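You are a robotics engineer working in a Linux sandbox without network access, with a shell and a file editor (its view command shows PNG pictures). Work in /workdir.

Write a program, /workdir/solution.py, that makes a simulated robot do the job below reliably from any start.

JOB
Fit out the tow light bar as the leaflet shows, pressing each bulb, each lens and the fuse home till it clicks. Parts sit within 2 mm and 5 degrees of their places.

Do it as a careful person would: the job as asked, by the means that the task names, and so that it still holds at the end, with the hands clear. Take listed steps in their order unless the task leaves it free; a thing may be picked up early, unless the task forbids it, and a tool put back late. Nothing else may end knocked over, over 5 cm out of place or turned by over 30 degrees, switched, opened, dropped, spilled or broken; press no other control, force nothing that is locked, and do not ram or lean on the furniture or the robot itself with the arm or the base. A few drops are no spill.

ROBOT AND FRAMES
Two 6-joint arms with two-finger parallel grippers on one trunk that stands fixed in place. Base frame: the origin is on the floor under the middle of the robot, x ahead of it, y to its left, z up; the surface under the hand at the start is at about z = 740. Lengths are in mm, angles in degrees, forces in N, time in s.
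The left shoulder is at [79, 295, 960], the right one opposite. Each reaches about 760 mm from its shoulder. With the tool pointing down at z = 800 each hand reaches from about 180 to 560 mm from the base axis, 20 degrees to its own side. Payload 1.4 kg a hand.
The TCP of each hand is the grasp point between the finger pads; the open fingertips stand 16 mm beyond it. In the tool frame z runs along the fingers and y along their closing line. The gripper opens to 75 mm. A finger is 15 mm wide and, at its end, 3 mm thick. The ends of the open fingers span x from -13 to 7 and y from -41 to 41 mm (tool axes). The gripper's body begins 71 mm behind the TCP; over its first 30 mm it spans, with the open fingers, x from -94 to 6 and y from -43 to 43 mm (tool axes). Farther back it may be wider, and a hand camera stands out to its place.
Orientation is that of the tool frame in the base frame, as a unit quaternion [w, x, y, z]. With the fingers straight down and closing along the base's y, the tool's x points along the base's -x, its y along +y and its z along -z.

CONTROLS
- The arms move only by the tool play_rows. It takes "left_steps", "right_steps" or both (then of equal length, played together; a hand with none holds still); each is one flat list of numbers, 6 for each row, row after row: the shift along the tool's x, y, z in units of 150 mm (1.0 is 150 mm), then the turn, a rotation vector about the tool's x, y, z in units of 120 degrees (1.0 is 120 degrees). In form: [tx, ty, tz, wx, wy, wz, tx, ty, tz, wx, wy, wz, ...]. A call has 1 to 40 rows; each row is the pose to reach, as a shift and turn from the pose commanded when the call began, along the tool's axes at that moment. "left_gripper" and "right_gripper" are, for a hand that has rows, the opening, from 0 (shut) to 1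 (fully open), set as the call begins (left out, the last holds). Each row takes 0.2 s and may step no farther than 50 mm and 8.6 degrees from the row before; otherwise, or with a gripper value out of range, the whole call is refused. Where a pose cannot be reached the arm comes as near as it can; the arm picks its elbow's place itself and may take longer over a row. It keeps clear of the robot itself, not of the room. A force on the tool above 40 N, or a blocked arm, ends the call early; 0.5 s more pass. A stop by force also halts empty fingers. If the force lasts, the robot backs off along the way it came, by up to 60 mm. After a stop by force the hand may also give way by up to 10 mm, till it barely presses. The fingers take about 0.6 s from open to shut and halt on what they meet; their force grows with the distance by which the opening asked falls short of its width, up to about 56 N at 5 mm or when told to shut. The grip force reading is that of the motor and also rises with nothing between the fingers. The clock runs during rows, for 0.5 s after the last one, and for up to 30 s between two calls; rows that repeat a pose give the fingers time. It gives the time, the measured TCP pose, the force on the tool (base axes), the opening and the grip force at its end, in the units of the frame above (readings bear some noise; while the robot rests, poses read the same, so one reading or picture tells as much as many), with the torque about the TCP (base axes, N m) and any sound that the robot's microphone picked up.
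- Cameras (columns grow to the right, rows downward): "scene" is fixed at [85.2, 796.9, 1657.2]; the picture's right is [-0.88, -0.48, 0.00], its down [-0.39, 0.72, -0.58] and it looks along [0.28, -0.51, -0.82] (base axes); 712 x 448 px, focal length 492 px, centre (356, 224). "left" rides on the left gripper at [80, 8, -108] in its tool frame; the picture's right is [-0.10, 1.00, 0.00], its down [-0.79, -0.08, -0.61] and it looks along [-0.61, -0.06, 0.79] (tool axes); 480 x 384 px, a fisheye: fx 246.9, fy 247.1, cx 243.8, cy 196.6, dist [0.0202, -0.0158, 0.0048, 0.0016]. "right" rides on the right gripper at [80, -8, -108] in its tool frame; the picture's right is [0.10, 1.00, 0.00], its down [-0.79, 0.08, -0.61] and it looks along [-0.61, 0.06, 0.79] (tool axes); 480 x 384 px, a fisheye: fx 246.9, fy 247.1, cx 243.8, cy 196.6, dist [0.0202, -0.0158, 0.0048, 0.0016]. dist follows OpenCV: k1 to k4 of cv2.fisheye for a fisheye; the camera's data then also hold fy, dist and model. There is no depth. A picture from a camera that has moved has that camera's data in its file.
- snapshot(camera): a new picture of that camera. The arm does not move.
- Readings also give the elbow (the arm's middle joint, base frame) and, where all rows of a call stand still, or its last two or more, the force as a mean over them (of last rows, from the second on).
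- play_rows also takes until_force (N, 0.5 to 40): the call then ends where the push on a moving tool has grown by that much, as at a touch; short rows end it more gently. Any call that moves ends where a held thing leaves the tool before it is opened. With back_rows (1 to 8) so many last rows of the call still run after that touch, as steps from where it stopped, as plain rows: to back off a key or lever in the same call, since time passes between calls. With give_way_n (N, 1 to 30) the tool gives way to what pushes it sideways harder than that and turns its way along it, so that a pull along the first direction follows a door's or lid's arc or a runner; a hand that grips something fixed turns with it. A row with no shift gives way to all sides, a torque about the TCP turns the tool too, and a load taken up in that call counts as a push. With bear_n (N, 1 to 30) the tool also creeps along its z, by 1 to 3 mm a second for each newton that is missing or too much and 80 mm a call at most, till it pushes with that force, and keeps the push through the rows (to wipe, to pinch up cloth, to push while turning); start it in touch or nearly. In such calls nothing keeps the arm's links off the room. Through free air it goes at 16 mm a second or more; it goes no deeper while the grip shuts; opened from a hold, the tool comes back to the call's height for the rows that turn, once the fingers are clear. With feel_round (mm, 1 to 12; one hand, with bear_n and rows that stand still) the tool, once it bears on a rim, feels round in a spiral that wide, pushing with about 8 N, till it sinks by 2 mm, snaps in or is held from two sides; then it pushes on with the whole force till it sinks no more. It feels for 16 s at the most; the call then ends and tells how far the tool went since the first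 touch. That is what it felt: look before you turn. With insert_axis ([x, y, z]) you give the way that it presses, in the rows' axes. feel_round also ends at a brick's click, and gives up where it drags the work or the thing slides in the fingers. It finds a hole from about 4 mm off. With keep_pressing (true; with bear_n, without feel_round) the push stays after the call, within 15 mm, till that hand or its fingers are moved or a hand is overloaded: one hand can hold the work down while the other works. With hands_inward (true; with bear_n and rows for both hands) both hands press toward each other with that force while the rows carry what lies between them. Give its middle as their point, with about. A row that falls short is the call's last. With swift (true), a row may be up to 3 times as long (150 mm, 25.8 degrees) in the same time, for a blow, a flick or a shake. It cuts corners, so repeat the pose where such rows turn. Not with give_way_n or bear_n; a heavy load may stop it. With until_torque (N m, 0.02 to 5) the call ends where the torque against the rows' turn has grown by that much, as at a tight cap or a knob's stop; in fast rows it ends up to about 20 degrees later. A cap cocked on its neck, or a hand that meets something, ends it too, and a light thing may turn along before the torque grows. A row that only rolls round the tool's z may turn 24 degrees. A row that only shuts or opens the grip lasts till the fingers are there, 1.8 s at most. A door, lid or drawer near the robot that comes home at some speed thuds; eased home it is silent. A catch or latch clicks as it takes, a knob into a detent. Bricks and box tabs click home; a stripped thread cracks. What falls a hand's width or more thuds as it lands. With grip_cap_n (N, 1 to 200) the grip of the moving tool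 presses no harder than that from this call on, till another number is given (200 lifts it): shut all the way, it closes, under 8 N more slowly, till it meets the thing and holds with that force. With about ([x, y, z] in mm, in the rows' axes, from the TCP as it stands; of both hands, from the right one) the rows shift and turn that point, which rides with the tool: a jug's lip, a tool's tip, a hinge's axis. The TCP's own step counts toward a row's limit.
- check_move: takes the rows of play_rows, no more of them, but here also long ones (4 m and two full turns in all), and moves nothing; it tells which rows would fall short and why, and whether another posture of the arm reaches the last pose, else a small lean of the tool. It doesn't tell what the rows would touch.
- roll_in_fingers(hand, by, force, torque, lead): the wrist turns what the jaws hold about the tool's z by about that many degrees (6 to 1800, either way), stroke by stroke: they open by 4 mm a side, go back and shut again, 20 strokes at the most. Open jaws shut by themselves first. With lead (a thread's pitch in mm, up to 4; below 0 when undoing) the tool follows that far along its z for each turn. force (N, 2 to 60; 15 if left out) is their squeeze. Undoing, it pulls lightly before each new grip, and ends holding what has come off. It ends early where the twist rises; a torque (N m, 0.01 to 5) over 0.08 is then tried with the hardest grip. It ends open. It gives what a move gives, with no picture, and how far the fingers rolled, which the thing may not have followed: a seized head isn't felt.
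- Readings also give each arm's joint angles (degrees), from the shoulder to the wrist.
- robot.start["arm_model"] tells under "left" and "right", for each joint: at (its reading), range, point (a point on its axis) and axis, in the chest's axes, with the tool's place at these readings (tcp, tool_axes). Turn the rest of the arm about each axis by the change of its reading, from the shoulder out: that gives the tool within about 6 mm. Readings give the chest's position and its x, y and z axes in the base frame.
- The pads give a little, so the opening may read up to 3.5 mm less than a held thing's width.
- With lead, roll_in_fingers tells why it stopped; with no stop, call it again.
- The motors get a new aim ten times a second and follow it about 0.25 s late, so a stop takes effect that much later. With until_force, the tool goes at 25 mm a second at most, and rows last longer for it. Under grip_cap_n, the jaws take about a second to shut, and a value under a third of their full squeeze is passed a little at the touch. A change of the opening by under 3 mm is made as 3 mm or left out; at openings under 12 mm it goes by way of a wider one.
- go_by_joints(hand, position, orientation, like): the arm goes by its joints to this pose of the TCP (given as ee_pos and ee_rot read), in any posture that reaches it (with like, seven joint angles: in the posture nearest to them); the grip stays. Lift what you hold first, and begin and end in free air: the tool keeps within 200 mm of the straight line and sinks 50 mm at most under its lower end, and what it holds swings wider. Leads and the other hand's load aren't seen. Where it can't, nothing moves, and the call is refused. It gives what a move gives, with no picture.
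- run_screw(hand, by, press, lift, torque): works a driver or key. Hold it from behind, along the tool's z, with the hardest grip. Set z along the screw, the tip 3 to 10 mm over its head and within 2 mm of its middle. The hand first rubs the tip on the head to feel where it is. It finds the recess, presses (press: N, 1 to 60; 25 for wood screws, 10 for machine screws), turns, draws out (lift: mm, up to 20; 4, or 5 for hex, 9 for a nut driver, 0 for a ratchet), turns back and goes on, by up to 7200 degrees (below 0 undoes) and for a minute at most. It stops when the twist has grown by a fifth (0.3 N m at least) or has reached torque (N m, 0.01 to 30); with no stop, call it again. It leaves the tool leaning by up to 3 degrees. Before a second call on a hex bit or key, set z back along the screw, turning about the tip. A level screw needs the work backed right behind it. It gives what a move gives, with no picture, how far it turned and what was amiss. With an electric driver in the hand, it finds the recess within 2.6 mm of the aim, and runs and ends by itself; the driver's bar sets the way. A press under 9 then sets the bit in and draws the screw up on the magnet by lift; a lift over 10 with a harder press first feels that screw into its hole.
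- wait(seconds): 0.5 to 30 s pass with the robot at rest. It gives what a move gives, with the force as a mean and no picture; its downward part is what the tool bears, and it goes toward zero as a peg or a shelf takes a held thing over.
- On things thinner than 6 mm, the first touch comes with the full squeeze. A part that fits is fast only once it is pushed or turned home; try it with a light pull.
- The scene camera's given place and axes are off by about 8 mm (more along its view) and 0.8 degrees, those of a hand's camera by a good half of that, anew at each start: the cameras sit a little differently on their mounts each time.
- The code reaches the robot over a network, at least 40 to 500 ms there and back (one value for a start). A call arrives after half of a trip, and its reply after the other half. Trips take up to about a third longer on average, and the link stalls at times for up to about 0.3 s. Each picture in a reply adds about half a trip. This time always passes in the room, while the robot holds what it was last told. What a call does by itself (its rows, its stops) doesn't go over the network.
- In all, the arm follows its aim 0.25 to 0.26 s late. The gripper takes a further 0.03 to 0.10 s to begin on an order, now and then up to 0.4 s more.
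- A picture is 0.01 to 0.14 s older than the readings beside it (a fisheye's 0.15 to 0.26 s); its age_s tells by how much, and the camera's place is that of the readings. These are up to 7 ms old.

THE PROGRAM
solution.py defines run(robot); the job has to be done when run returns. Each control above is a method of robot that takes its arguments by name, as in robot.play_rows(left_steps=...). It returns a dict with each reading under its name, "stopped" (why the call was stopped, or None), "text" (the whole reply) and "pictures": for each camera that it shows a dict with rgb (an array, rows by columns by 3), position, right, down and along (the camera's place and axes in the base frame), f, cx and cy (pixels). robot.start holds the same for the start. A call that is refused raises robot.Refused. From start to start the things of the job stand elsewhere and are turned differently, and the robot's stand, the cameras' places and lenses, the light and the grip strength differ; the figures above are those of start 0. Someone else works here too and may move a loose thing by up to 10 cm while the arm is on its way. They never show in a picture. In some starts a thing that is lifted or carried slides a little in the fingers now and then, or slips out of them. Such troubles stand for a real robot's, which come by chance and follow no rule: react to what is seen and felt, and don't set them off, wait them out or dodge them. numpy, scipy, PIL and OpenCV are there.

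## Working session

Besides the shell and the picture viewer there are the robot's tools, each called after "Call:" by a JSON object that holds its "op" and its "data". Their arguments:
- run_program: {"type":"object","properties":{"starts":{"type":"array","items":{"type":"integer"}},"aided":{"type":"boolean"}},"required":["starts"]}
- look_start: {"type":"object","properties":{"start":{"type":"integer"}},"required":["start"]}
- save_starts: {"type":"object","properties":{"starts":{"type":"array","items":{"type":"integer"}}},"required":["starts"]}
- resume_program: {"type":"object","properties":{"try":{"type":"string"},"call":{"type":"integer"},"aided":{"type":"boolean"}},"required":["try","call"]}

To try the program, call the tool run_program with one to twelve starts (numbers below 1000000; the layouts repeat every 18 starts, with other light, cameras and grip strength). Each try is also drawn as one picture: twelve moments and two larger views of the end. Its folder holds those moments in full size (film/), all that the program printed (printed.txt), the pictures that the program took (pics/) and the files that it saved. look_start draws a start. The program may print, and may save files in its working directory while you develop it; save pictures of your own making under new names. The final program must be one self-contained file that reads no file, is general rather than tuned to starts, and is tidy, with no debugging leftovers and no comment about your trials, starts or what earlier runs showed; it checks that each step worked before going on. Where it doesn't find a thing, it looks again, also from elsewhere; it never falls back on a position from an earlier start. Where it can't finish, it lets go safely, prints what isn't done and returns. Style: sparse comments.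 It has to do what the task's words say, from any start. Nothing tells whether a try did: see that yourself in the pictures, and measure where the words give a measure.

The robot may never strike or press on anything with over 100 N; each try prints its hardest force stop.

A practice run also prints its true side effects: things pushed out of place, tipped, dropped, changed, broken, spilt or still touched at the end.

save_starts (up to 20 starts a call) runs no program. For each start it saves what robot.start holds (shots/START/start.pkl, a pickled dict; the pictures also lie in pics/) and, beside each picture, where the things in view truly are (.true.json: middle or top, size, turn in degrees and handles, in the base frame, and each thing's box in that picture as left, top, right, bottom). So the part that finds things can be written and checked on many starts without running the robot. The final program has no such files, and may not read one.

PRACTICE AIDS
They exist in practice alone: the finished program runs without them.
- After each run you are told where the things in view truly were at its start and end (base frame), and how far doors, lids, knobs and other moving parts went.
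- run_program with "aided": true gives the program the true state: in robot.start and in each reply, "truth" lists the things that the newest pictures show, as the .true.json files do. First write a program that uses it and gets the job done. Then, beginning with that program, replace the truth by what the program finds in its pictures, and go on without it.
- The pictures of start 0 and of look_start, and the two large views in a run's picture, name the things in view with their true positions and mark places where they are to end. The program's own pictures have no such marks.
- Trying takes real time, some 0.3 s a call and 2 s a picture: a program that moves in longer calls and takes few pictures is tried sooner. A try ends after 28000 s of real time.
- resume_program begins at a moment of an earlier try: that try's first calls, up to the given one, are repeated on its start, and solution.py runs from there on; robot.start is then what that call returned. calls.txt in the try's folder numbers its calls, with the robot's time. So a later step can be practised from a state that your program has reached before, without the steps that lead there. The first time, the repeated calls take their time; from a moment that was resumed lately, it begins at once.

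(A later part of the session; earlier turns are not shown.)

```bash
cd /workdir; cat src/a_geo.py src/b_view.py src/c_bar.py
```

```text
"""Fits out the tow light bar: reflector cups, bulbs, lenses, fuse.

Lengths are in mm. Things are placed in the bar's frame: origin on the table
under the middle socket, x away from the robot, y to the left, z up.
"""
import copy
import itertools
from dataclasses import dataclass

import cv2
import numpy as np
from numpy.linalg import inv, norm
from scipy.spatial.transform import Rotation

DEG = np.pi / 180
UP = np.array([0.0, 0.0, 1.0])
TABLE_Z = 740.0


# ---------------------------------------------------------------- geometry

def unit(v):
    return v / (norm(v, axis=-1, keepdims=True) + 1e-12)


def dot(a, b):
    return np.sum(a * b, axis=-1)


def wrap(angle):
    return (angle + np.pi) % (2 * np.pi) - np.pi


def rot(vector):
    vector = np.asarray(vector, float)
    return Rotation.from_rotvec(vector.reshape(-1, 3)).as_matrix().reshape(vector.shape + (3,))


def frame(R=np.eye(3), p=(0, 0, 0)):
    R, p = np.asarray(R, float), np.asarray(p, float)
    T = np.zeros(np.broadcast_shapes(R.shape[:-2], p.shape[:-1]) + (4, 4))
    T[..., :3, :3], T[..., :3, 3], T[..., 3, 3] = R, p, 1
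    return T


def shift(x=0.0, y=0.0, z=0.0):
    return frame(p=(x, y, z))


def spin(angle):
    return frame(rot(np.multiply.outer(angle, UP)))


def twist(x):
    return frame(rot(x[..., 3:]), x[..., :3])


def untwist(T):
    turn = Rotation.from_matrix(T[..., :3, :3].reshape(-1, 3, 3)).as_rotvec()
    return np.concatenate([T[..., :3, 3], turn.reshape(T.shape[:-2] + (3,))], axis=-1)


def apply(T, points):
    return points @ np.swapaxes(T[..., :3, :3], -1, -2) + T[..., None, :3, 3]


def tool_axes(heading, tilt):
    """Fingers leaning from straight down toward the heading, closing level."""
    heading, tilt = np.broadcast_arrays(heading, tilt)
    ahead = np.stack([np.cos(heading), np.sin(heading), 0 * heading], -1)
    z = ahead * np.sin(tilt)[..., None] - UP * np.cos(tilt)[..., None]
    y = np.cross(UP, ahead)
    return np.stack([np.cross(y, z), y, z], -1)


def circle(radius, n, z=0.0):
    a = np.linspace(0, 2 * np.pi, n, endpoint=False)
    return np.c_[radius * np.cos(a), radius * np.sin(a), np.full(n, z)]


def corners(xs, ys, zs):
    return np.array(list(itertools.product(xs, ys, zs)), float)


# -------------------------------------------------------------- kinematics

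SHOULDER, UPPER_ARM, FOREARM, WRIST, TOOL_X, TOOL_Z = 20.0, 264.0, 252.25, 74.0, 44.0, 166.3
JOINT_LOW = np.array([-140, -25, -158, -99, -84, -115]) * DEG
JOINT_HIGH = np.array([140, 170, -8, 71, 84, 115]) * DEG
JOINT_STIFFNESS = np.array([80, 80, 80, 10, 10, 10]) * 1000.0


def chain(q):
    """Tool pose, joint points and joint axes, from the shoulder's upright axis."""
    swivel, side, roll = q[..., 0], q[..., 4, None], q[..., 5, None]
    out = np.stack([np.cos(swivel), np.sin(swivel), 0 * swivel], -1)
    left = np.cross(UP, out)
    slope = np.cumsum(q[..., 1:4], axis=-1)[..., None]
    links = np.cos(slope) * out[..., None, :] + np.sin(slope) * UP
    shoulder = SHOULDER * out
    elbow = shoulder + UPPER_ARM * links[..., 0, :]
    wrist = elbow + FOREARM * links[..., 1, :]
    hub = wrist + WRIST * links[..., 2, :]
    hinge = np.cross(links[..., 2, :], left)
    z = np.cos(side) * links[..., 2, :] + np.sin(side) * left
    x = -np.cos(roll) * hinge - np.sin(roll) * np.cross(z, hinge)
    pose = frame(np.stack([x, np.cross(z, x), z], -1), hub + TOOL_X * x + TOOL_Z * z)
    points = np.stack([0 * out, shoulder, elbow, wrist, hub, hub], -2)
    axes = np.stack([0 * out + UP, -left, -left, -left, np.cross(links[..., 2, :], left), z], -2)
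    return pose, points, axes


def joints_for(T):
    """Joint angles for tool poses; a pose out of reach gets a straight elbow."""
    x, z = T[..., :3, 0], T[..., :3, 2]
    hub = T[..., :3, 3] - TOOL_X * x - TOOL_Z * z
    swivel = np.arctan2(hub[..., 1], hub[..., 0])
    out = np.stack([np.cos(swivel), np.sin(swivel), 0 * swivel], -1)
    left = np.cross(UP, out)
    last = np.arctan2(z[..., 2], dot(z, out))
    last = wrap(last + np.pi / 2) - np.pi / 2
    hinge = -np.sin(last)[..., None] * out + np.cos(last)[..., None] * UP
    reach = dot(hub, out) - WRIST * np.cos(last) - SHOULDER
    rise = hub[..., 2] - WRIST * np.sin(last)
    cosine = (reach ** 2 + rise ** 2 - UPPER_ARM ** 2 - FOREARM ** 2) / (2 * UPPER_ARM * FOREARM)
    bend = np.arccos(np.clip(cosine, -1, 1))
    first = np.arctan2(rise, reach) + np.arctan2(FOREARM * np.sin(bend), UPPER_ARM + FOREARM * np.cos(bend))
    side = np.arcsin(np.clip(dot(z, left), -1, 1))
    roll = np.arctan2(-dot(x, np.cross(z, hinge)), -dot(x, hinge))
    return np.stack([swivel, first, -bend, last - first + bend, side, roll], -1)


def joint_room(q):
    return np.minimum(q - JOINT_LOW, JOINT_HIGH - q).min(axis=-1)


def jacobian(q, point):
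    _, points, axes = chain(q)
    return np.vstack([np.cross(axes, point - points).T, axes.T])


TUCKED = joints_for(frame(tool_axes(0.0, 10 * DEG), (300, 0, 10)))


def tucked(swivel):
    return np.r_[swivel, TUCKED[1:]]


# ------------------------------------------------------------------ vision

GREY = np.array([0.4, 0.45, 0.15])
COOL = np.array([0.0, 0.3, 0.7])


class View:
    """A fisheye picture and the pose that it was taken from."""

    def __init__(self, picture, pose):
        self.rgb = cv2.GaussianBlur(picture["rgb"].astype(np.float32), (0, 0), 0.6)
        self.focal = np.array([picture["f"], picture["fy"]])
        self.centre = np.array([picture["cx"], picture["cy"]])
        self.dist = np.r_[np.asarray(picture["dist"])[::-1], 1.0]
        self.pose = pose
        rows, columns = np.indices(self.rgb.shape[:2])
        self.free = (np.hypot(columns - self.centre[0], rows - self.centre[1]) < 262).astype(np.uint8)

    def pixels(self, points, pose=np.eye(4)):
        """Where points, given in the frame of a pose, show in the picture."""
        T = inv(self.pose) @ pose
        local = points @ T[:3, :3].T + T[:3, 3]
        off = norm(local[..., :2], axis=-1) + 1e-9
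        angle = np.arctan2(off, local[..., 2])
        scale = angle * np.polyval(self.dist, angle ** 2) / off
        return local[..., :2] * scale[..., None] * self.focal + self.centre

    def rays(self, pixels):
        flat = (pixels - self.centre) / self.focal
        bent = norm(flat, axis=-1, keepdims=True) + 1e-9
        angle = bent
        for _ in range(4):
            angle = bent / np.polyval(self.dist, angle ** 2)
        return np.concatenate([flat / bent * np.sin(angle), np.cos(angle)], -1) @ self.pose[:3, :3].T

    def on_level(self, pixels, z):
        rays, eye = self.rays(pixels), self.pose[:3, 3]
        return eye + rays * (z - eye[2]) / np.minimum(rays[..., 2:], -1e-3)

    def eye(self, pose):
        return (inv(pose) @ self.pose[:, 3])[:3]

    def colours(self, pixels):
        return sample(self.rgb, pixels, cv2.INTER_CUBIC)

    def is_free(self, pixels):
        return sample(self.free, pixels, cv2.INTER_NEAREST) > 0

    def cover(self, points, pose, margin):
        """Marks the convex outline of something in the foreground as hiding what is behind."""
        hull = cv2.convexHull(self.pixels(points, pose).round().astype(np.int32))
        cv2.fillConvexPoly(self.free, hull, 0)
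        cv2.polylines(self.free, [hull], True, 0, 2 * margin + 1)


def sample(image, pixels, method):
    grid = pixels.reshape(-1, pixels.shape[-2] if pixels.ndim > 2 else 1, 2).astype(np.float32)
    if not grid.size:
        return np.zeros(pixels.shape[:-1] + image.shape[2:])
    return cv2.remap(image, grid, None, method).reshape(pixels.shape[:-1] + image.shape[2:])


# An edge sample is a row: its point, the direction across it, and the mix of
# red, green and blue that rises in that direction.

def creases(points, tangents, mix, radius=0.0, face=(0, 0, 0)):
    extra = np.r_[mix, radius, face]
    return np.c_[points, tangents, np.tile(extra, (len(points), 1))]


def straight(a, b, n, mix, **more):
    a, b = np.array(a, float), np.array(b, float)
    points = a + (b - a) * (np.arange(n)[:, None] + 0.5) / n
    return creases(points, np.tile(unit(b - a), (n, 1)), mix, **more)


def round_crease(centre, radius, n, mix, sense=1, bead=0.0):
    ring = circle(1.0, n)
    return creases(centre + radius * ring, sense * np.cross(UP, ring), mix, bead)


def seen_from(eye, table):
    """Edge samples of creases and round beads."""
    points, face = table[:, :3], table[:, 10:13]
    across = unit(np.cross(points - eye, table[:, 3:6]))
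    facing = dot(unit(eye - points), face) >= 0.1 * norm(face, axis=1)
    return np.c_[points + across * table[:, 9:10], across, table[:, 6:9]][facing]


def silhouette(eye, points, mix, spacing=2.0):
    """Edge samples round the outline of a convex body."""
    ahead = unit(points.mean(axis=0) - eye)
    across = np.linalg.svd(ahead[None])[2][1:]
    flat = (points - eye) @ across.T / ((points - eye) @ ahead)[:, None]
    hull = points[cv2.convexHull(1000 * flat.astype(np.float32), returnPoints=False).ravel()]
    steps = np.roll(hull, -1, axis=0) - hull
    lengths = norm(np.cross(steps, ahead), axis=1)
    ends = np.cumsum(lengths)
    at = np.arange(spacing / 2, ends[-1], spacing)
    side = np.searchsorted(ends, at)
    found = hull[side] + steps[side] * (1 - (ends[side] - at) / lengths[side])[:, None]
    out = unit(np.cross(found - eye, steps[side]))
    out *= np.sign(dot(out, found - points.mean(axis=0)))[:, None]
    return np.c_[found, out, np.tile(mix, (len(found), 1))]


def find_edges(view, pose, edges, reach, least):
    """Offsets in pixels to the real edges, their slopes by the pose, and which were found."""
    points, across = edges[:, :3], edges[:, 3:6]
    size = norm(points - view.eye(pose), axis=1, keepdims=True) / view.focal[0]
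    steps = np.arange(-reach - 1, reach + 1.01, 0.5)
    lines = view.pixels(points[:, None] + (across * size)[:, None] * steps[:, None], pose)
    profile = dot(view.colours(lines), edges[:, None, 6:9])
    rise, steps = profile[:, 2:] - profile[:, :-2], steps[1:-1]
    best = np.argmax((rise * (1 - 0.3 * np.abs(steps) / reach))[:, 1:-1], axis=1) + 1
    each = np.arange(len(edges))
    before, peak, after = rise[each, best - 1], rise[each, best], rise[each, best + 1]
    offset = steps[best] + 0.25 * (after - before) / np.maximum(2 * peak - before - after, 1e-3)
    found = (peak > least) & (peak >= np.maximum(before, after)) & view.is_free(lines[each, best + 1])
    return np.where(found, offset, 0), np.c_[across, np.cross(points, across)] / size, found


class Fit:
    """Moves a pose till its outline lies on the edges in the views; sigma is its freedom along the outer axes."""

    def __init__(self, views, pose, outline, sigma, reaches, least=8.0):
        start, axes = pose, np.kron(np.eye(2), pose[:3, :3])
        prior = axes.T @ np.diag(1 / np.square(sigma)) @ axes
        for reach in reaches:
            parts = [find_edges(view, pose, outline(view, pose), reach, least) for view in views]
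            offset, slope, found = (np.concatenate(part) for part in zip(*parts))
            offset, slope = offset[found], slope[found]
            drift, step = untwist(inv(start) @ pose), np.zeros(6)
            for scale in np.geomspace(reach / 2, 0.25 + reach / 12, 5):
                weight = 1 / (1 + ((offset - slope @ step) / scale) ** 2) / (0.5 + reach / 4) ** 2
                self.information = slope.T @ (slope * weight[:, None])
                step = np.linalg.solve(self.information + prior, slope.T @ (weight * offset) - prior @ drift)
            pose = pose @ twist(step)
        self.pose = pose
        self.hits = int(np.sum(np.abs(offset - slope @ step) < 0.7))
        self.share = self.hits / max(len(found), 1)
        self.spread = np.sqrt(np.diag(axes @ inv(self.information + prior) @ axes.T))


# ----------------------------------------------------------------- the bar

PITCH, BAR_TOP, SOCKET_TOP, RING_Z = 85.0, 38.9, 53.8, 41.9
BAR_X, BAR_Y = (-48.3, 37.3), (-279.4, 229.8)
HOLDER = np.array([0.0, -244.8, 53.7])
SOCKETS = np.array([[0, (i - 2) * PITCH, 0] for i in range(5)], float)


def bar_creases():
    rows = []
    front = dict(face=(-1, 0, 0))
    for i, socket in enumerate(SOCKETS):
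        rows += [round_crease(socket + RING_Z * UP, 28.16, 24, GREY, sense, 2.77) for sense in (1, -1)]
        rows.append(round_crease(socket + SOCKET_TOP * UP, 6.98, 12, GREY))
        left = 204.8 - 98.81 * i
        stripe = [(-48.2, left, 32.1), (-48.2, left - 64.3, 32.1), (-48.2, left - 64.3, 17.4), (-48.2, left, 17.4)]
        rows += [straight(stripe[k], stripe[(k + 1) % 4], 6 - 2 * (k % 2), -COOL, **front) for k in range(4)]
    (near, far), (right, left), z = BAR_X, BAR_Y, BAR_TOP - 3
    rows += [straight((far - 3, right + 8, z), (far - 3, left - 8, z), 50, -COOL, radius=3),
             straight((far - 8, left - 3, z), (near + 8, left - 3, z), 10, -COOL, radius=3, face=(0, -1, 0)),
             straight((near + 8, right + 3, z), (far - 8, right + 3, z), 10, -COOL, radius=3, face=(0, 1, 0))]
    block = HOLDER[:2] + np.array([(-7.5, 17.45), (-7.5, -17.45), (7.5, -17.45), (7.5, 17.45)])
    for a, b in zip(block, np.roll(block, -1, axis=0)):
        out, n = np.cross(np.r_[unit(b - a), 0], UP), int(norm(b - a) / 3.4)
        rows += [straight(np.r_[a, BAR_TOP], np.r_[b, BAR_TOP], n, GREY, face=out),
                 straight(np.r_[a, HOLDER[2]], np.r_[b, HOLDER[2]], n, GREY, face=-out)]
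    return np.vstack(rows)


BAR_CREASES = bar_creases()


def fit_bar(view, pose, sigma, reaches, solids=()):
    eye = view.eye(pose)
    edges = seen_from(eye, BAR_CREASES)
    keep = view.is_free(view.pixels(edges[:, :3], pose)) & (norm(edges[:, :3] - eye, axis=1) < 520)
    for solid in solids:
        keep &= ~solid.hides(eye, edges[:, :3], 1.0)
    return Fit([view], pose, lambda *_: edges[keep], sigma, reaches)


def ring_pairs(view):
    """Pairs of neighbouring black rings, best first, from a plan view at their height."""
    cell, xs, ys = 2.0, np.arange(-260, 260, 2.0), np.arange(-700, 700, 2.0)
    grid = np.stack(np.broadcast_arrays(xs[:, None], ys, RING_Z), -1)
    plan = (view.colours(view.pixels(grid)) @ COOL).astype(np.float32)
    radius = cell * np.hypot(*(np.indices((37, 37)) - 18))
    ring = -np.exp(-((radius - 28) / 4) ** 2) - 0.7 * (radius < 9)
    match = cv2.matchTemplate(plan, ring.astype(np.float32), cv2.TM_CCOEFF)
    peaks = np.argwhere(match == cv2.dilate(match, np.ones((21, 21))))
    peaks = peaks[np.argsort(-match[tuple(peaks.T)])[:25]]
    centres, scores = grid[tuple(peaks.T + 18)], match[tuple(peaks.T)]
    pairs = [(min(scores[i], scores[k]), i, k) for i, k in itertools.permutations(range(len(peaks)), 2)
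             if 68 < centres[k, 1] - centres[i, 1] < 104 and abs(centres[k, 0] - centres[i, 0]) < 30]
    return [(centres[i], centres[k]) for _, i, k in sorted(pairs, reverse=True)]


def search_bar(view):
    """Fits of the bar, a socket apart from each other, when the view's pose is only roughly known."""
    eye, guesses = view.pose[:3, 3], [np.eye(4)]
    for a, b in ring_pairs(view)[:3]:
        a, b = (eye + (p - eye) * PITCH / norm(b - a) for p in (a, b))
        turn = spin(np.arctan2(a[0] - b[0], b[1] - a[1]))
        guesses += [shift(*a) @ turn @ shift(*-(socket + RING_Z * UP)) for socket in SOCKETS[:4]]
    sigma = [10, 10, 10, 0.05, 0.05, 0.05]
    best = max((fit_bar(view, guess, sigma, (8, 5, 3, 2)) for guess in guesses), key=lambda fit: fit.hits)
    return [fit_bar(view, best.pose @ shift(y=n * PITCH), sigma, (6, 4, 3, 2, 1.5, 1.5)) for n in range(-3, 4)]
```

```bash
cd /workdir; cat src/d_hand.py src/e_model.py src/f_parts.py
```

```text
# ---------------------------------------------------------------- the hand

FULL_OPENING = 75.0
FINGER_FRONT = 6.0
# Sections of a finger in tool axes: z, x of the back edge, inner and outer face beyond the half opening.
FINGER = np.array([[12.5, -5, 0, 2.7], [1.5, -14, -0.2, 4.6], [-13.5, -29, 0.8, 7.2], [-31.5, -48, 2.6, 14.6],
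                   [-47.5, -75, 3.7, 21.4], [-55, -94, 4.2, 24], [-72, -94, 4.5, 24]])
FINGERTIP = FINGER[0, 0]


def finger_outline(opening):
    rows = []
    for side in (1, -1):
        line = [(back, side * (opening / 2 + inner), z) for z, back, inner, _ in FINGER[3::-1]]
        line.append((FINGER_FRONT, side * opening / 2, FINGERTIP))
        line += [(FINGER_FRONT, side * (opening / 2 + outer), z) for z, _, _, outer in FINGER[:5]]
        line = line[::-side]
        rows += [straight(a, b, 5, (1, 0, 0)) for a, b in zip(line, line[1:])]
    return np.vstack(rows)


def cover_hand(view, tool, opening):
    for side in (1, -1):
        sections = [corners((back, FINGER_FRONT), side * (opening / 2 + np.array([inner, outer])), (z,))
                    for z, back, inner, outer in FINGER]
        for a, b in zip(sections, sections[1:]):
            view.cover(np.vstack([a, b]), tool, 2)
    view.cover(corners((-94, 8), np.linspace(-43, 43, 5), (-64, -110)), tool, 3)


def finger_points():
    """Points on the shut fingers, and the side that each opens to."""
    rows = []
    for z in (12.5, 7, 1.5, -6, -13.5, -22, -31.5, -40, -47.5, -55, -72):
        back, inner, outer = (np.interp(-z, -FINGER[:, 0], FINGER[:, k]) for k in (1, 2, 3))
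        for x, side in itertools.product(np.linspace(back, FINGER_FRONT, 3 + int(-back / 18)), (1, -1)):
            rows += [(x, side * y, z, side) for y in ((inner, outer) if z > -35 else (outer,))]
    return np.array(rows)


FINGER_POINTS = finger_points()


def hand_balls(opening, mount):
    """Balls (x, y, z, radius) that stand for the fingers, the body and the camera."""
    camera = mount[:3, 3] - 11 * mount[:3, 2]
    body = [(x, y, -82, 15) for x in (-80, -56, -32, -8) for y in (-29, 0, 29)]
    body += [(-44, 0, -115, 32), (-44, 0, -145, 32), (-80, 0, -105, 22), (-44, 0, -185, 65), (*camera, 17)]
    body += [(*(camera + share * ((-14, 0, -135) - camera)), 10) for share in (0.25, 0.5, 0.75)]
    spread = np.outer(np.r_[FINGER_POINTS[:, 3], np.zeros(len(body))], (0, 0.5, 0, 0))
    return np.vstack([FINGER_POINTS * (1, 1, 1, 0), body]) + np.multiply.outer(opening, spread)


# ------------------------------------------------------------- calibration

def read_pose(reading, side):
    w, x, y, z = reading[side + "_ee_rot"]
    return frame(Rotation.from_quat([x, y, z, w]).as_matrix(), reading[side + "_ee_pos"])


def gravity_torques(pose, points, axes):
    centres = [(points[..., 1, :] + points[..., 2, :]) / 2, (points[..., 2, :] + points[..., 3, :]) / 2,
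               points[..., 4, :], pose[..., :3, 3] - 110 * pose[..., :3, 2] - 40 * pose[..., :3, 0]]
    torques = 0
    for centre, mass, joints in zip(centres, (1.2, 1.0, 0.4, 0.8), (2, 3, 4, 6)):
        moment = np.cross(centre[..., None, :] - points, -0.00981 * mass * UP)
        torques = torques + dot(axes, moment) * (np.arange(6) < joints)
    return torques


class ArmModel:
    """Where tool and camera truly are for given joint readings, learnt from sightings of the bar."""

    # Twist of the base, joint offsets, sag per N m, twist of the camera's mount about the TCP.
    SIGMA = np.r_[200, 400, 10, 0.015, 0.015, 0.15, 0, [0.04] * 5, 0, 0.002, 0.002, 0.005, 0.005, 0,
                  0.4, 0.4, 0.5, 0.008, 0.008, 0.008]
    PLAY = 0.12 * DEG

    def __init__(self, start, side):
        joints = np.array(start["arm_model"][side]["point"]) + start["chest position"]
        self.base = shift(joints[0, 0], joints[0, 1], joints[1, 2])
        picture = start["pictures"][side]
        axes = Rotation.from_matrix(np.c_[picture["right"], picture["down"], picture["along"]]).as_matrix()
        self.given_mount = inv(read_pose(start, side)) @ frame(axes, picture["position"])
        self.guess = shift(-550, 0, -TABLE_Z) @ self.base
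        self.values = np.zeros(len(self.SIGMA))
        self.sightings = []

    def placed(self, values=None):
        return self.guess @ twist((self.values if values is None else values)[..., :6])

    def mount(self, values=None):
        return twist((self.values if values is None else values)[..., 18:]) @ self.given_mount

    def errors(self, q, values=None):
        values = self.values if values is None else values
        return values[..., 6:12] + values[..., 12:18] * gravity_torques(*chain(q))

    def tool(self, q, values=None):
        return self.placed(values) @ chain(q + self.errors(q, values))[0]

    def joints(self, pose):
        """The joint readings at which the tool truly has this pose."""
        true = joints_for(inv(self.placed()) @ pose)
        return true - self.errors(true - self.errors(true))

    def jacobian(self, q, point):
        base = self.placed()
        local = jacobian(q + self.errors(q), (inv(base) @ np.r_[point, 1])[:3])
        return np.kron(np.eye(2), base[:3, :3]) @ local

    def robot_base(self):
        """The frame in which the robot reads its poses, as far as the tool's true place tells."""
        q = np.array([sighting[0] for sighting in self.sightings] or [TUCKED])
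        return shift(*np.mean(self.tool(q) - self.base @ chain(q)[0], axis=0)[:3, 3])

    def learn_mount(self, picture, opening):
        view, outline = View(picture, self.given_mount), finger_outline(opening)
        sigma = [4, 4, 4, 0.008, 0.008, 0.008]
        fits = [Fit([view], shift(*guess), lambda _, pose: seen_from(view.eye(pose), outline), sigma,
                    (8, 5, 3, 2, 1.5, 1.5), 5) for guess in corners((-4, 4), (-4, 4), (-4, 4))]
        best = max(fits, key=lambda fit: fit.hits)
        if best.share > 0.45:
            self.given_mount = inv(best.pose) @ self.given_mount
        return best.share > 0.45

    def learn(self, q, camera, information):
        play = self.jacobian(q, np.zeros(3)) * self.PLAY
        noise = 4 * inv(information + 1e-6 * np.eye(6)) + play @ play.T + np.diag([0.1] * 3 + [1e-6] * 3)
        self.sightings.append((q, inv(camera), np.linalg.cholesky(inv(noise)).T))
        qs, seen, whiten = (np.array(column) for column in zip(*self.sightings))
        probes = np.vstack([0 * self.SIGMA, np.diag(self.SIGMA * 1e-4)])
        for _ in range(4):
            values = (self.values + probes)[:, None]
            gap = untwist(self.tool(qs, values) @ self.mount(values) @ seen)
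            misfit = np.einsum("nij,knj->kni", whiten, gap)
            misfit /= np.sqrt(1 + np.sum(misfit[0] ** 2, axis=1, keepdims=True) / 40)
            slope = (misfit[1:] - misfit[0]).reshape(len(self.SIGMA), -1) * 1e4
            drift = self.values / np.maximum(self.SIGMA, 1e-9)
            step = np.linalg.solve(slope @ slope.T + np.eye(len(slope)), -slope @ misfit[0].ravel() - drift)
            self.values = self.values + step * self.SIGMA


# --------------------------------------------------------------- the parts

class Solid:
    """A prism with round corners, given by its extents in the frame of a pose."""

    def __init__(self, pose, xs, ys, zs, radius=0.0):
        low, high = np.array([xs, ys, zs], float).T
        self.into, self.half, self.radius = inv(pose @ shift(*(low + high) / 2)), (high - low) / 2, radius

    def local(self, points):
        return points @ self.into[:3, :3].T + self.into[:3, 3]

    def distance(self, points):
        x, y, z = np.moveaxis(np.abs(self.local(points)) - self.half + (self.radius, self.radius, 0), -1, 0)
        side = np.hypot(np.maximum(x, 0), np.maximum(y, 0)) + np.minimum(np.maximum(x, y), 0) - self.radius
        return np.hypot(np.maximum(side, 0), np.maximum(z, 0)) + np.minimum(np.maximum(side, z), 0)

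    def hides(self, eye, points, margin=0.0):
        start = self.local(eye)
        way = self.local(points) - start + 1e-9
        middle, half = -start / way, (self.half + margin - 0.2 * self.radius) / np.abs(way)
        return (middle - half).max(axis=-1).clip(0) < (middle + half).min(axis=-1).clip(None, 1)


def rod(radius, low, high):
    return (-radius, radius), (-radius, radius), (low, high), radius


def lathe(*profile):
    return np.vstack([circle(radius, 40, z) for radius, z in profile])


@dataclass(eq=False)
class Kind:
    """A kind of part. Its origin is where it is gripped, and its z points up once it is fitted."""

    name: str
    pieces: list            # convex point sets, the colour mix that rises outward, the heights that show
    bodies: list
    tint: tuple             # the mix of log colours that tells it from the wood
    blob: tuple             # least and most radius of that colour from above
    width: float
    foot: float             # how far its lower end is under the origin
    rest: float             # height of the origin on the table
    pad: tuple              # where the origin sits between the fingers
    squeeze: float
    lean: float = 20 * DEG  # the tool's best angle to its axis
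    lying: float = 0.0
    spins: int = 24

    @property
    def hull(self):
        feet = [circle(body[3], 40, body[2][0]) for body in self.bodies if len(body) > 3]
        return np.vstack([points for points, _, _ in self.pieces] + feet)

    def resting(self, x, y, yaw=0.0):
        return shift(x, y, self.rest) @ spin(yaw) @ frame(rot([0, self.lying, 0]))

    def outline(self, view, pose):
        rows = []
        for points, mix, (low, high) in self.pieces:
            edges = silhouette(view.eye(pose), points, mix, 1.5)
            rows.append(edges[(edges[:, 2] > low) & (edges[:, 2] < high)])
        return np.vstack(rows)


def lens(name, mix, tint):
    dome = lathe((25.6, -16), (25.6, 5.7), (24.1, 14.8), (20.5, 25.5), (14.9, 34.3), (8.5, 39.2))
    return Kind(name, [(dome, mix, WHOLE)], [rod(25.6, -16, 18), rod(22, 18, 32), rod(15, 32, 41)],
                tint, (11, 40), width=51.0, foot=16.0, rest=16.0, pad=(0, 0, 7), squeeze=30)


WHOLE = (-np.inf, np.inf)
PALE = (0, 0, 1)
WHITE = lens("white lens", -COOL, PALE)
RED = lens("red lens", (-0.6, 0.6, 0), (1, -1, 0))
AMBER = lens("amber lens", (-0.5, 0, 0.5), (0, 1, -1))
CUP = Kind("cup", [(lathe((21.9, 3)), -COOL, WHOLE)], [rod(21.9, -14, 3)], None, None,
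           width=43.0, foot=14.0, rest=14.0, pad=(0, 0, 8), squeeze=15)
BULB = Kind("bulb", [(lathe((6, -16.5), (10.9, -7.5), (12.5, -1.5), (12.3, 3.5), (10.8, 8.5), (8, 12.5), (1.5, 14.8)),
                      -COOL, (-15, np.inf)),
                     (lathe((6.4, -30.5), (6.6, -16.5)), (-0.3, -0.7, 0.7), (-np.inf, -17.5))],
            [rod(12.5, -9, 9), rod(8, -30.5, 15)], PALE, (5, 18),
            width=25.0, foot=30.5, rest=12.5, pad=(-1, 0, 5), squeeze=25, lean=45 * DEG, lying=79 * DEG)
FUSE = Kind("fuse", [(corners((-4.1, 4.1), (-14.4, 14.4), (-10.7, 10.7)), (1, -1, 0), WHOLE)]
            + [(corners((-0.3, 0.3), (4.4 * side, 12.5 * side), (-23.3, -10.7)), -COOL, (-np.inf, -13.5))
               for side in (1, -1)],
            [((-4.1, 4.1), (-14.4, 14.4), (-23.3, 10.7))], (-1, 1, 0), (4, 20),
            width=29.0, foot=23.3, rest=4.4, pad=(-2, 0, 11), squeeze=35, lean=55 * DEG, lying=90 * DEG, spins=2)
KINDS = CUP, BULB, WHITE, RED, AMBER, FUSE


@dataclass(eq=False)
class Part:
    kind: Kind
    pose: np.ndarray
    belief: float = 0.0
    failures: int = 0

    @property
    def place(self):
        return self.pose[:3, 3]

    @property
    def yaw(self):
        return np.arctan2(-self.pose[0, 1], self.pose[1, 1])

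    def solids(self):
        return [Solid(self.pose, *body) for body in self.kind.bodies]

    def is_like(self, other):
        turned = self.kind.lying and abs(wrap(self.yaw - other.yaw)) > 25 * DEG
        return self.kind is other.kind and norm(self.place - other.place) < 7 and not turned

    def overlaps(self, other):
        return norm((self.place - other.place)[:2]) < 0.4 * (self.kind.width + other.kind.width)
```

```bash
cd /workdir; cat src/g_scene.py src/h_arm.py src/i_survey.py
```

```text
# --------------------------------------------------------------- the scene

TABLE_X, TABLE_Y = (-395.0, 330.0), (-640.0, 600.0)
TABLE = Solid(np.eye(4), TABLE_X, TABLE_Y, (-50, 0))
CELL = 2.0
RACK, LEAFLET = ((-20, 20), (-152.5, 152.5)), ((0, 40), (-216, 216))
RACK_TOP, LEAFLET_LEAN = 19.0, 30 * DEG


def table_grid(step, z):
    return np.stack(np.broadcast_arrays(np.arange(*TABLE_X, step)[:, None], np.arange(*TABLE_Y, step), z), -1)


def sharpness(eyes, points):
    """How well a place is seen: 1 from 250 mm straight above."""
    distance = norm(eyes - points, axis=-1)
    return ((eyes - points)[..., 2] / distance).clip(0) ** 2 * 250 / distance.clip(150)


def room(tools, balls, solids):
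    """How near the balls come to any solid, for each pose of the tool."""
    points = apply(tools, balls[..., :3])
    radii = np.broadcast_to(balls[..., 3], points.shape[:-1])
    gaps = np.full(len(points), 60.0)
    for solid in solids:
        near = solid.distance(tools[:, :3, 3] - 100 * tools[:, :3, 2]) < 200
        gaps[near] = np.minimum(gaps[near], (solid.distance(points[near]) - radii[near]).min(axis=-1))
    return gaps


def plan_view(view, z):
    """The table from above as log colours over that of the wood, and where that is known."""
    pixels = view.pixels(table_grid(CELL, z))
    tone, known = np.log(view.colours(pixels).clip(0) + 12), view.is_free(pixels)
    wood = np.log(np.median(view.rgb[view.free > 0], axis=0) + 12) if view.free.any() else 0
    return tone - wood, known


def peaks(score, least, apart):
    top = cv2.dilate(score, np.ones((2 * int(apart / CELL) + 1,) * 2))
    _, _, _, middles = cv2.connectedComponentsWithStats(((score == top) & (score > least)).astype(np.uint8))
    return middles[1:, ::-1].round().astype(int)


def ring_contrast(plan, known, radius):
    grey, total = (plan @ COOL).astype(np.float32), 0
    for way in circle(1 / CELL, 24)[:, :2]:
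        inner, outer = (tuple(-np.round(way * r).astype(int)) for r in (radius - 1, radius + 3))
        step = (np.roll(grey, inner, (0, 1)) - np.roll(grey, outer, (0, 1))).clip(-0.1, 0.2)
        total = total + step * np.roll(known, outer, (0, 1)) / (24 * 0.2)
    return total


def fit_part(kind, views, pose, reaches, freedom=12.0):
    sigma = [freedom, freedom, 1.0, 0.01, 0.01, 0.4 if kind.lying else 0.001]
    return Fit(views, pose, kind.outline, sigma, reaches, 6.0)


def spot_parts(view):
    """Guesses at the parts that a view of the bare table shows."""
    level = 15.0
    plan, known = plan_view(view, level)
    grid = table_grid(CELL, level)
    known &= sharpness(view.pose[:3, 3], grid) > 0.12
    for kind in KINDS:
        if kind.tint is None:
            spots = peaks(ring_contrast(plan, known, kind.width / 2), 0.35, 16)
        else:
            patches = cv2.morphologyEx(np.uint8(plan @ kind.tint > 0.65), cv2.MORPH_CLOSE, np.ones((3, 3))) * known
            radii = CELL * cv2.distanceTransform(patches, cv2.DIST_L2, 5)
            spots = [spot for spot in peaks(radii, kind.blob[0], 12) if radii[tuple(spot)] < kind.blob[1]]
        for spot in spots:
            x, y, _ = view.on_level(view.pixels(grid[tuple(spot)]), kind.rest + 3)
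            yaws = np.arange(0, 360, 45) * DEG if kind.lying else [0]
            fit = max((fit_part(kind, [view], kind.resting(x, y, yaw), (7, 4, 2.5, 2)) for yaw in yaws),
                      key=lambda fit: fit.hits)
            if fit.share > 0.25:
                yield Part(kind, fit.pose)


def match_board(evidence, extents, margin, yaws):
    """Where a rectangle fits best on a plan of evidence for it."""
    span = np.arange(-250, 251, CELL)
    cells = np.stack(np.broadcast_arrays(span[:, None], span, 0), -1)
    best = (-np.inf, None)
    for yaw in yaws:
        inside = Solid(spin(yaw), *extents, (-99, 99)).distance(cells)
        behind = (cells @ spin(yaw)[:3, 0] > extents[0][1]) & (margin > 20)
        kernel = (inside < 0) - 1.0 * ((inside >= 0) & (inside < margin) & ~behind)
        score = cv2.filter2D(evidence, -1, kernel, borderType=cv2.BORDER_CONSTANT)
        at = np.unravel_index(np.argmax(score), score.shape)
        best = max(best, (score[at] / np.sum(inside < 0), shift(*table_grid(CELL, 0)[at]) @ spin(yaw)), key=lambda b: b[0])
    return best[1] if best[0] > 0.35 else None


class Scene:
    def __init__(self, robot_base):
        self.robot_base = robot_base
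        self.rack = self.leaflet = None
        self.loose, self.fitted = [], []

    def furniture(self):
        here = np.eye(4)
        solids = [Solid(here, BAR_X, BAR_Y, (0, BAR_TOP), 6),
                  Solid(shift(*HOLDER[:2]), (-7.5, 7.5), (-17.5, 17.5), (0, HOLDER[2])),
                  Solid(self.robot_base, (-200, 165), (-445, 445), (845, 905))]
        solids += [Solid(self.robot_base @ shift(60, y), *rod(55, 900, 1000)) for y in (-295, 295)]
        solids += [Solid(shift(y=y), (-66, 55), (-15, 15), (0, 13)) for y in (190, -230)]
        for socket in SOCKETS:
            solids += [Solid(shift(*socket), *rod(31, 0, RING_Z + 3)), Solid(shift(*socket), *rod(9.6, 0, SOCKET_TOP))]
        if self.rack is not None:
            solids.append(Solid(self.rack, *RACK, (0, RACK_TOP)))
        if self.leaflet is not None:
            solids.append(Solid(self.leaflet @ frame(rot([0, LEAFLET_LEAN, 0])), (-4, 180), (-220, 220), (-4, 305)))
        return solids

    def obstacles(self, but=None):
        unknown = [Solid(np.eye(4), (80, 400), (-450, 450), (0, 270))] if self.leaflet is None else []
        return self.furniture() + unknown + self.parts(but)

    def parts(self, but=None):
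        return [solid for part in self.loose + self.fitted if part is not but for solid in part.solids()]

    def bare(self, view):
        """The view with only those pixels left that would show the bare table."""
        rows, columns = np.indices(view.free.shape)[:, ::2, ::2]
        ground = view.on_level(np.stack([columns, rows], -1) + 0.5, 0)
        keep = TABLE.distance(ground) < 0.1
        for solid in self.furniture() + [solid for part in self.fitted for solid in part.solids()]:
            keep[keep] = ~solid.hides(view.pose[:3, 3], ground[keep], 1.5)
        view = copy.copy(view)
        view.free = view.free & keep.repeat(2, axis=0).repeat(2, axis=1)
        return view

    def place_furniture(self, views):
        self.rack = self.leaflet = None
        tan = pale = weight = 0
        for view in map(self.bare, views):
            (high, known), (low, _) = plan_view(view, RACK_TOP), plan_view(view, 0)
            trust = known * sharpness(view.pose[:3, 3], table_grid(CELL, 0)) ** 2
            tan = tan + trust * ((high[..., 0] > 0.3) & (np.abs(high[..., 2] - high[..., 0]) < 0.3))
            pale = pale + trust * (low[..., 2] > 0.65)
            weight = weight + trust
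        behind = table_grid(CELL, 0)[..., 0] > BAR_X[1]
        self.rack = match_board(tan / (weight + 1e-3), RACK, 8, np.arange(-30, 30.1, 1) * DEG)
        self.leaflet = match_board(pale / (weight + 1e-3) * behind, LEAFLET, 25, np.arange(-30, 30.1, 1.5) * DEG)

    def shown(self, view, part):
        """The share of a part's outline that stands out against the bare table."""
        edges = apply(part.pose, part.kind.outline(view, part.pose)[:, :3])
        shown = view.is_free(view.pixels(edges))
        for other in self.loose:
            if other.belief > 1 and 30 < norm(other.place - part.place) < 150:
                for solid in other.solids():
                    shown &= ~solid.hides(view.pose[:3, 3], edges)
        return shown.mean()

    def update(self, views):
        """Adds what the views show, and weighs each loose part by how well its outline fits."""
        views = [self.bare(view) for view in views]
        for guess in itertools.chain(*map(spot_parts, views)):
            if not any(part.is_like(guess) for part in self.loose):
                self.loose.append(guess)
        for part in self.loose:
            belief, best = min(part.belief, 1.5), 0.1
            for view in views:
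                sharp = min(sharpness(view.pose[:3, 3], part.place), 0.8)
                shown = self.shown(view, part) if sharp > 0.1 else 0
                if shown > 0.3:
                    fit = fit_part(part.kind, [view], part.pose, (5, 3, 2, 2), 4.0)
                    match = fit.share / shown
                    belief += 6 * (match - 0.38) * shown * min(sharp / 0.3, 1)
                    if match > 0.4 and fit.share * sharp > best:
                        best, part.pose = fit.share * sharp, fit.pose
            part.belief = belief
        parts, self.loose = self.loose, []
        for part in sorted(parts, key=lambda part: -part.belief):
            if part.belief > 0.3 and not any(part.overlaps(other) for other in self.loose):
                self.loose.append(part)


# ------------------------------------------------------------------ motion

class Trouble(Exception):
    """A step did not go as planned."""


def between(a, b, stride, turn=7.5 * DEG):
    """Poses on the straight way from a to b, without a."""
    gap = untwist(inv(a) @ b)
    n = int(max(norm(gap[:3]) / stride, norm(gap[3:]) / turn)) + 1
    return list(a @ twist(np.outer(np.arange(1, n + 1) / n, gap)))


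class Arm:
    ROW_UNITS = np.repeat([150, 120 * DEG], 3)

    def __init__(self, robot, side):
        self.robot, self.side = robot, side
        self.outward = 1 if side == "left" else -1
        self.model = ArmModel(robot.start, side)
        self.reading = robot.start
        self.aim = read_pose(robot.start, side)
        self.fix = np.eye(4)
        self.load = None        # the part in the fingers, posed in the tool's frame
        self.clicks = 0

    @property
    def q(self):
        return joints_for(inv(self.model.base) @ read_pose(self.reading, self.side))

    @property
    def pose(self):
        return self.fix @ self.model.tool(self.q)

    @property
    def opening(self):
        return self.reading[self.side + "_grip_width"]

    @property
    def foot(self):
        return (self.pose @ self.load.pose @ (0, 0, -self.load.kind.foot, 1))[:3]

    def balls(self, opening):
        balls = hand_balls(opening, self.model.mount())
        if self.load is None:
            return balls
        points = apply(self.load.pose, self.load.kind.hull[::5])
        points = np.broadcast_to(np.c_[points, np.zeros(len(points))], balls.shape[:-2] + (len(points), 4))
        return np.concatenate([balls, points], axis=-2)

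    def aim_at(self, q):
        return self.model.base @ chain(q)[0]

    def joints(self, pose):
        return self.model.joints(inv(self.fix) @ pose)

    def play(self, aims, opening=None, **options):
        """Plays poses, given in the robot's own frame, as rows."""
        if opening is not None:
            options[self.side + "_gripper"] = float(np.clip(opening / FULL_OPENING, 0, 1))
        for first in range(0, len(aims), 20):
            batch = np.array(aims[first:first + 20])
            rows = untwist(inv(self.aim) @ batch) / self.ROW_UNITS
            self.reading = self.robot.play_rows(**{self.side + "_steps": rows.ravel().tolist()}, **options)
            self.aim = batch[-1]
            lines = self.reading["text"].splitlines()
            self.clicks += any("heard" in line and ("snap" in line or "click" in line) for line in lines)
            short = [line for line in lines if "out of reach" in line]
            if self.reading["stopped"] or short:
                self.aim = read_pose(self.reading, self.side)
                raise Trouble(f"{self.side} arm: {self.reading['stopped'] or short[0]}")

    def move(self, aim, stride, rests=1, **options):
        self.play(between(self.aim, aim, stride, stride * DEG / 3) + [aim] * rests, **options)

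    def glide(self, pose, stride=12.0, **options):
        """Moves straight by what the tool lacks of the pose, so that its lag is made up for."""
        q = self.joints(pose) + joints_for(inv(self.model.base) @ self.aim) - self.q
        self.move(self.aim_at(np.clip(q, JOINT_LOW, JOINT_HIGH)), stride, **options)
        if norm(self.pose[:3, 3] - pose[:3, 3]) > 13:
            self.relax()
            raise Trouble(f"{self.side} arm: held back")

    def relax(self):
        self.move(read_pose(self.reading, self.side), 10.0)

    def settle(self, pose, within, tries=4):
        for _ in range(tries):
            gap = untwist(inv(self.pose) @ pose)
            if norm(gap[:3]) < within and norm(gap[3:]) < 0.8 * DEG:
                break
            self.glide(self.pose @ twist(0.8 * gap))

    def press(self, pose, point, force):
        """Aims past a pose by as much as the soft joints need to push down at a point with this force."""
        q = self.joints(pose)
        torques = self.model.jacobian(q, point)[:3].T @ (-force * UP)
        self.move(self.aim_at(np.clip(q + torques / JOINT_STIFFNESS, JOINT_LOW, JOINT_HIGH)), 6.0, rests=2)

    def follow(self, waypoints, stride=35.0, **options):
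        """Goes through joint readings, evenly in the joints."""
        self.fix = np.eye(4)
        aims, q = [self.aim], self.q
        for goal in np.clip(waypoints, JOINT_LOW, JOINT_HIGH):
            fine = self.aim_at(np.linspace(q, goal, 200))
            steps = untwist(inv(fine[:-1]) @ fine[1:])
            lengths = np.maximum(norm(steps[:, :3], axis=1) / stride, norm(steps[:, 3:], axis=1) / (7 * DEG))
            rows = np.r_[0, np.cumsum(lengths)]
            for aim in fine[np.searchsorted(rows, np.linspace(0, rows[-1], int(rows[-1]) + 2)[1:] - 1e-9)]:
                aims += between(aims[-1], aim, 48.0, 8.4 * DEG)
            q = goal
        self.play(aims[1:] + aims[-1:] * 2, **options)

    def grip(self, opening, rows=4, **options):
        self.play([self.aim] * rows, opening, **options)

    def snapshot(self):
        return self.robot.snapshot(camera=self.side)["pictures"][self.side]

    def look(self):
        view = View(self.snapshot(), self.pose @ self.model.mount())
        view.arm, view.q = self, self.q
        cover_hand(view, self.pose, self.opening)
        return view


def route(arm, scene, goal, opening):
    """Joint waypoints to the goal, drawing the arm in and up as far as is needed."""
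    solids, balls = scene.obstacles() + [TABLE], arm.balls(opening)
    for share in (0, 0.2, 0.4, 0.7, 1):
        stops = [arm.q] + [q + share * (tucked(q[0]) - q) for q in (arm.q, goal)] + [goal]
        path = np.vstack([np.linspace(a, b, n) for a, b, n in zip(stops, stops[1:], (10, 50, 10))])
        gaps = room(arm.model.tool(path), balls, solids)
        if gaps.min() >= min(25, gaps[0] - 4, gaps[-1] - 4):
            break
    return stops[1:] if share else [goal]


class Lookouts:
    """Safe postures to take pictures from."""

    def __init__(self, arm, scene, random):
        low, high = (-70, 200, -110, -100, -35), (95, 640, 110, 100, 40)
        swivel, reach, height, turn, tilt = random.uniform(low, high, (4000, 5)).T
        swivel = arm.outward * swivel * DEG
        places = np.c_[reach * np.cos(swivel), reach * np.sin(swivel), height]
        q = joints_for(frame(tool_axes(swivel + turn * DEG, tilt * DEG), places))
        q = q[(joint_room(q) > 8 * DEG) & (np.abs(q[:, 4]) < 30 * DEG)]
        tools = arm.model.tool(q)
        safe = room(tools, arm.balls(FULL_OPENING), scene.obstacles()) > 45
        self.q = q[safe & (tools[:, 1, 3] > TABLE_Y[0]) & (tools[:, 1, 3] < TABLE_Y[1])]
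        self.cameras = arm.model.tool(self.q) @ arm.model.mount()
        self.solids = scene.furniture() + [solid for part in scene.fitted for solid in part.solids()]
        self.lens = View(arm.robot.start["pictures"][arm.side], arm.model.mount())
        cover_hand(self.lens, np.eye(4), FULL_OPENING)
        self.lens.free = cv2.erode(self.lens.free, np.ones((41, 41)), borderValue=0)

    def sight(self, points, cameras, solids=()):
        """How well each camera shows each point."""
        eyes = cameras[:, None, :3, 3]
        shown = self.lens.is_free(self.lens.pixels(apply(inv(cameras), points), self.lens.pose))
        for solid in solids:
            near = solid.distance(points) < 130
            shown[:, near] &= ~solid.hides(eyes, points[near])
        return shown * sharpness(eyes, points)

    def for_bar(self, known):
        """A posture that shows much of the bar and differs from the known ones."""
        worth = self.sight(BAR_CREASES[::7, :3], self.cameras).clip(0, 1.2).sum(axis=1)
        novelty = np.min([norm((self.q - q) * (2, 1.5, 1, 1, 1.5, 0.6), axis=1) for q in known], axis=0)
        return self.q[np.argmax(np.minimum(worth, (0.55 if len(known) > 1 else 0.9) * worth.max()) * novelty)]

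    def covering(self, points, views, most):
        """Postures that, with the views at hand, show each point about twice."""
        need = np.full(len(points), 1.2)
        for view in views:
            need -= self.sight(points, view.pose[None], self.solids)[0].clip(0, 0.6)
        gains, chosen = self.sight(points, self.cameras, self.solids).clip(0, 0.6), []
        for _ in range(most):
            worth = np.minimum(gains, need.clip(0)).sum(axis=1)
            best = np.argmax(worth)
            if worth[best] < 0.015 * len(points):
                break
            chosen.append(self.q[best])
            need = need - gains[best]
            gains[norm(self.cameras[:, :3, 3] - self.cameras[best, :3, 3], axis=1) < 80] = 0
        return sorted(chosen, key=lambda q: q[0])
```

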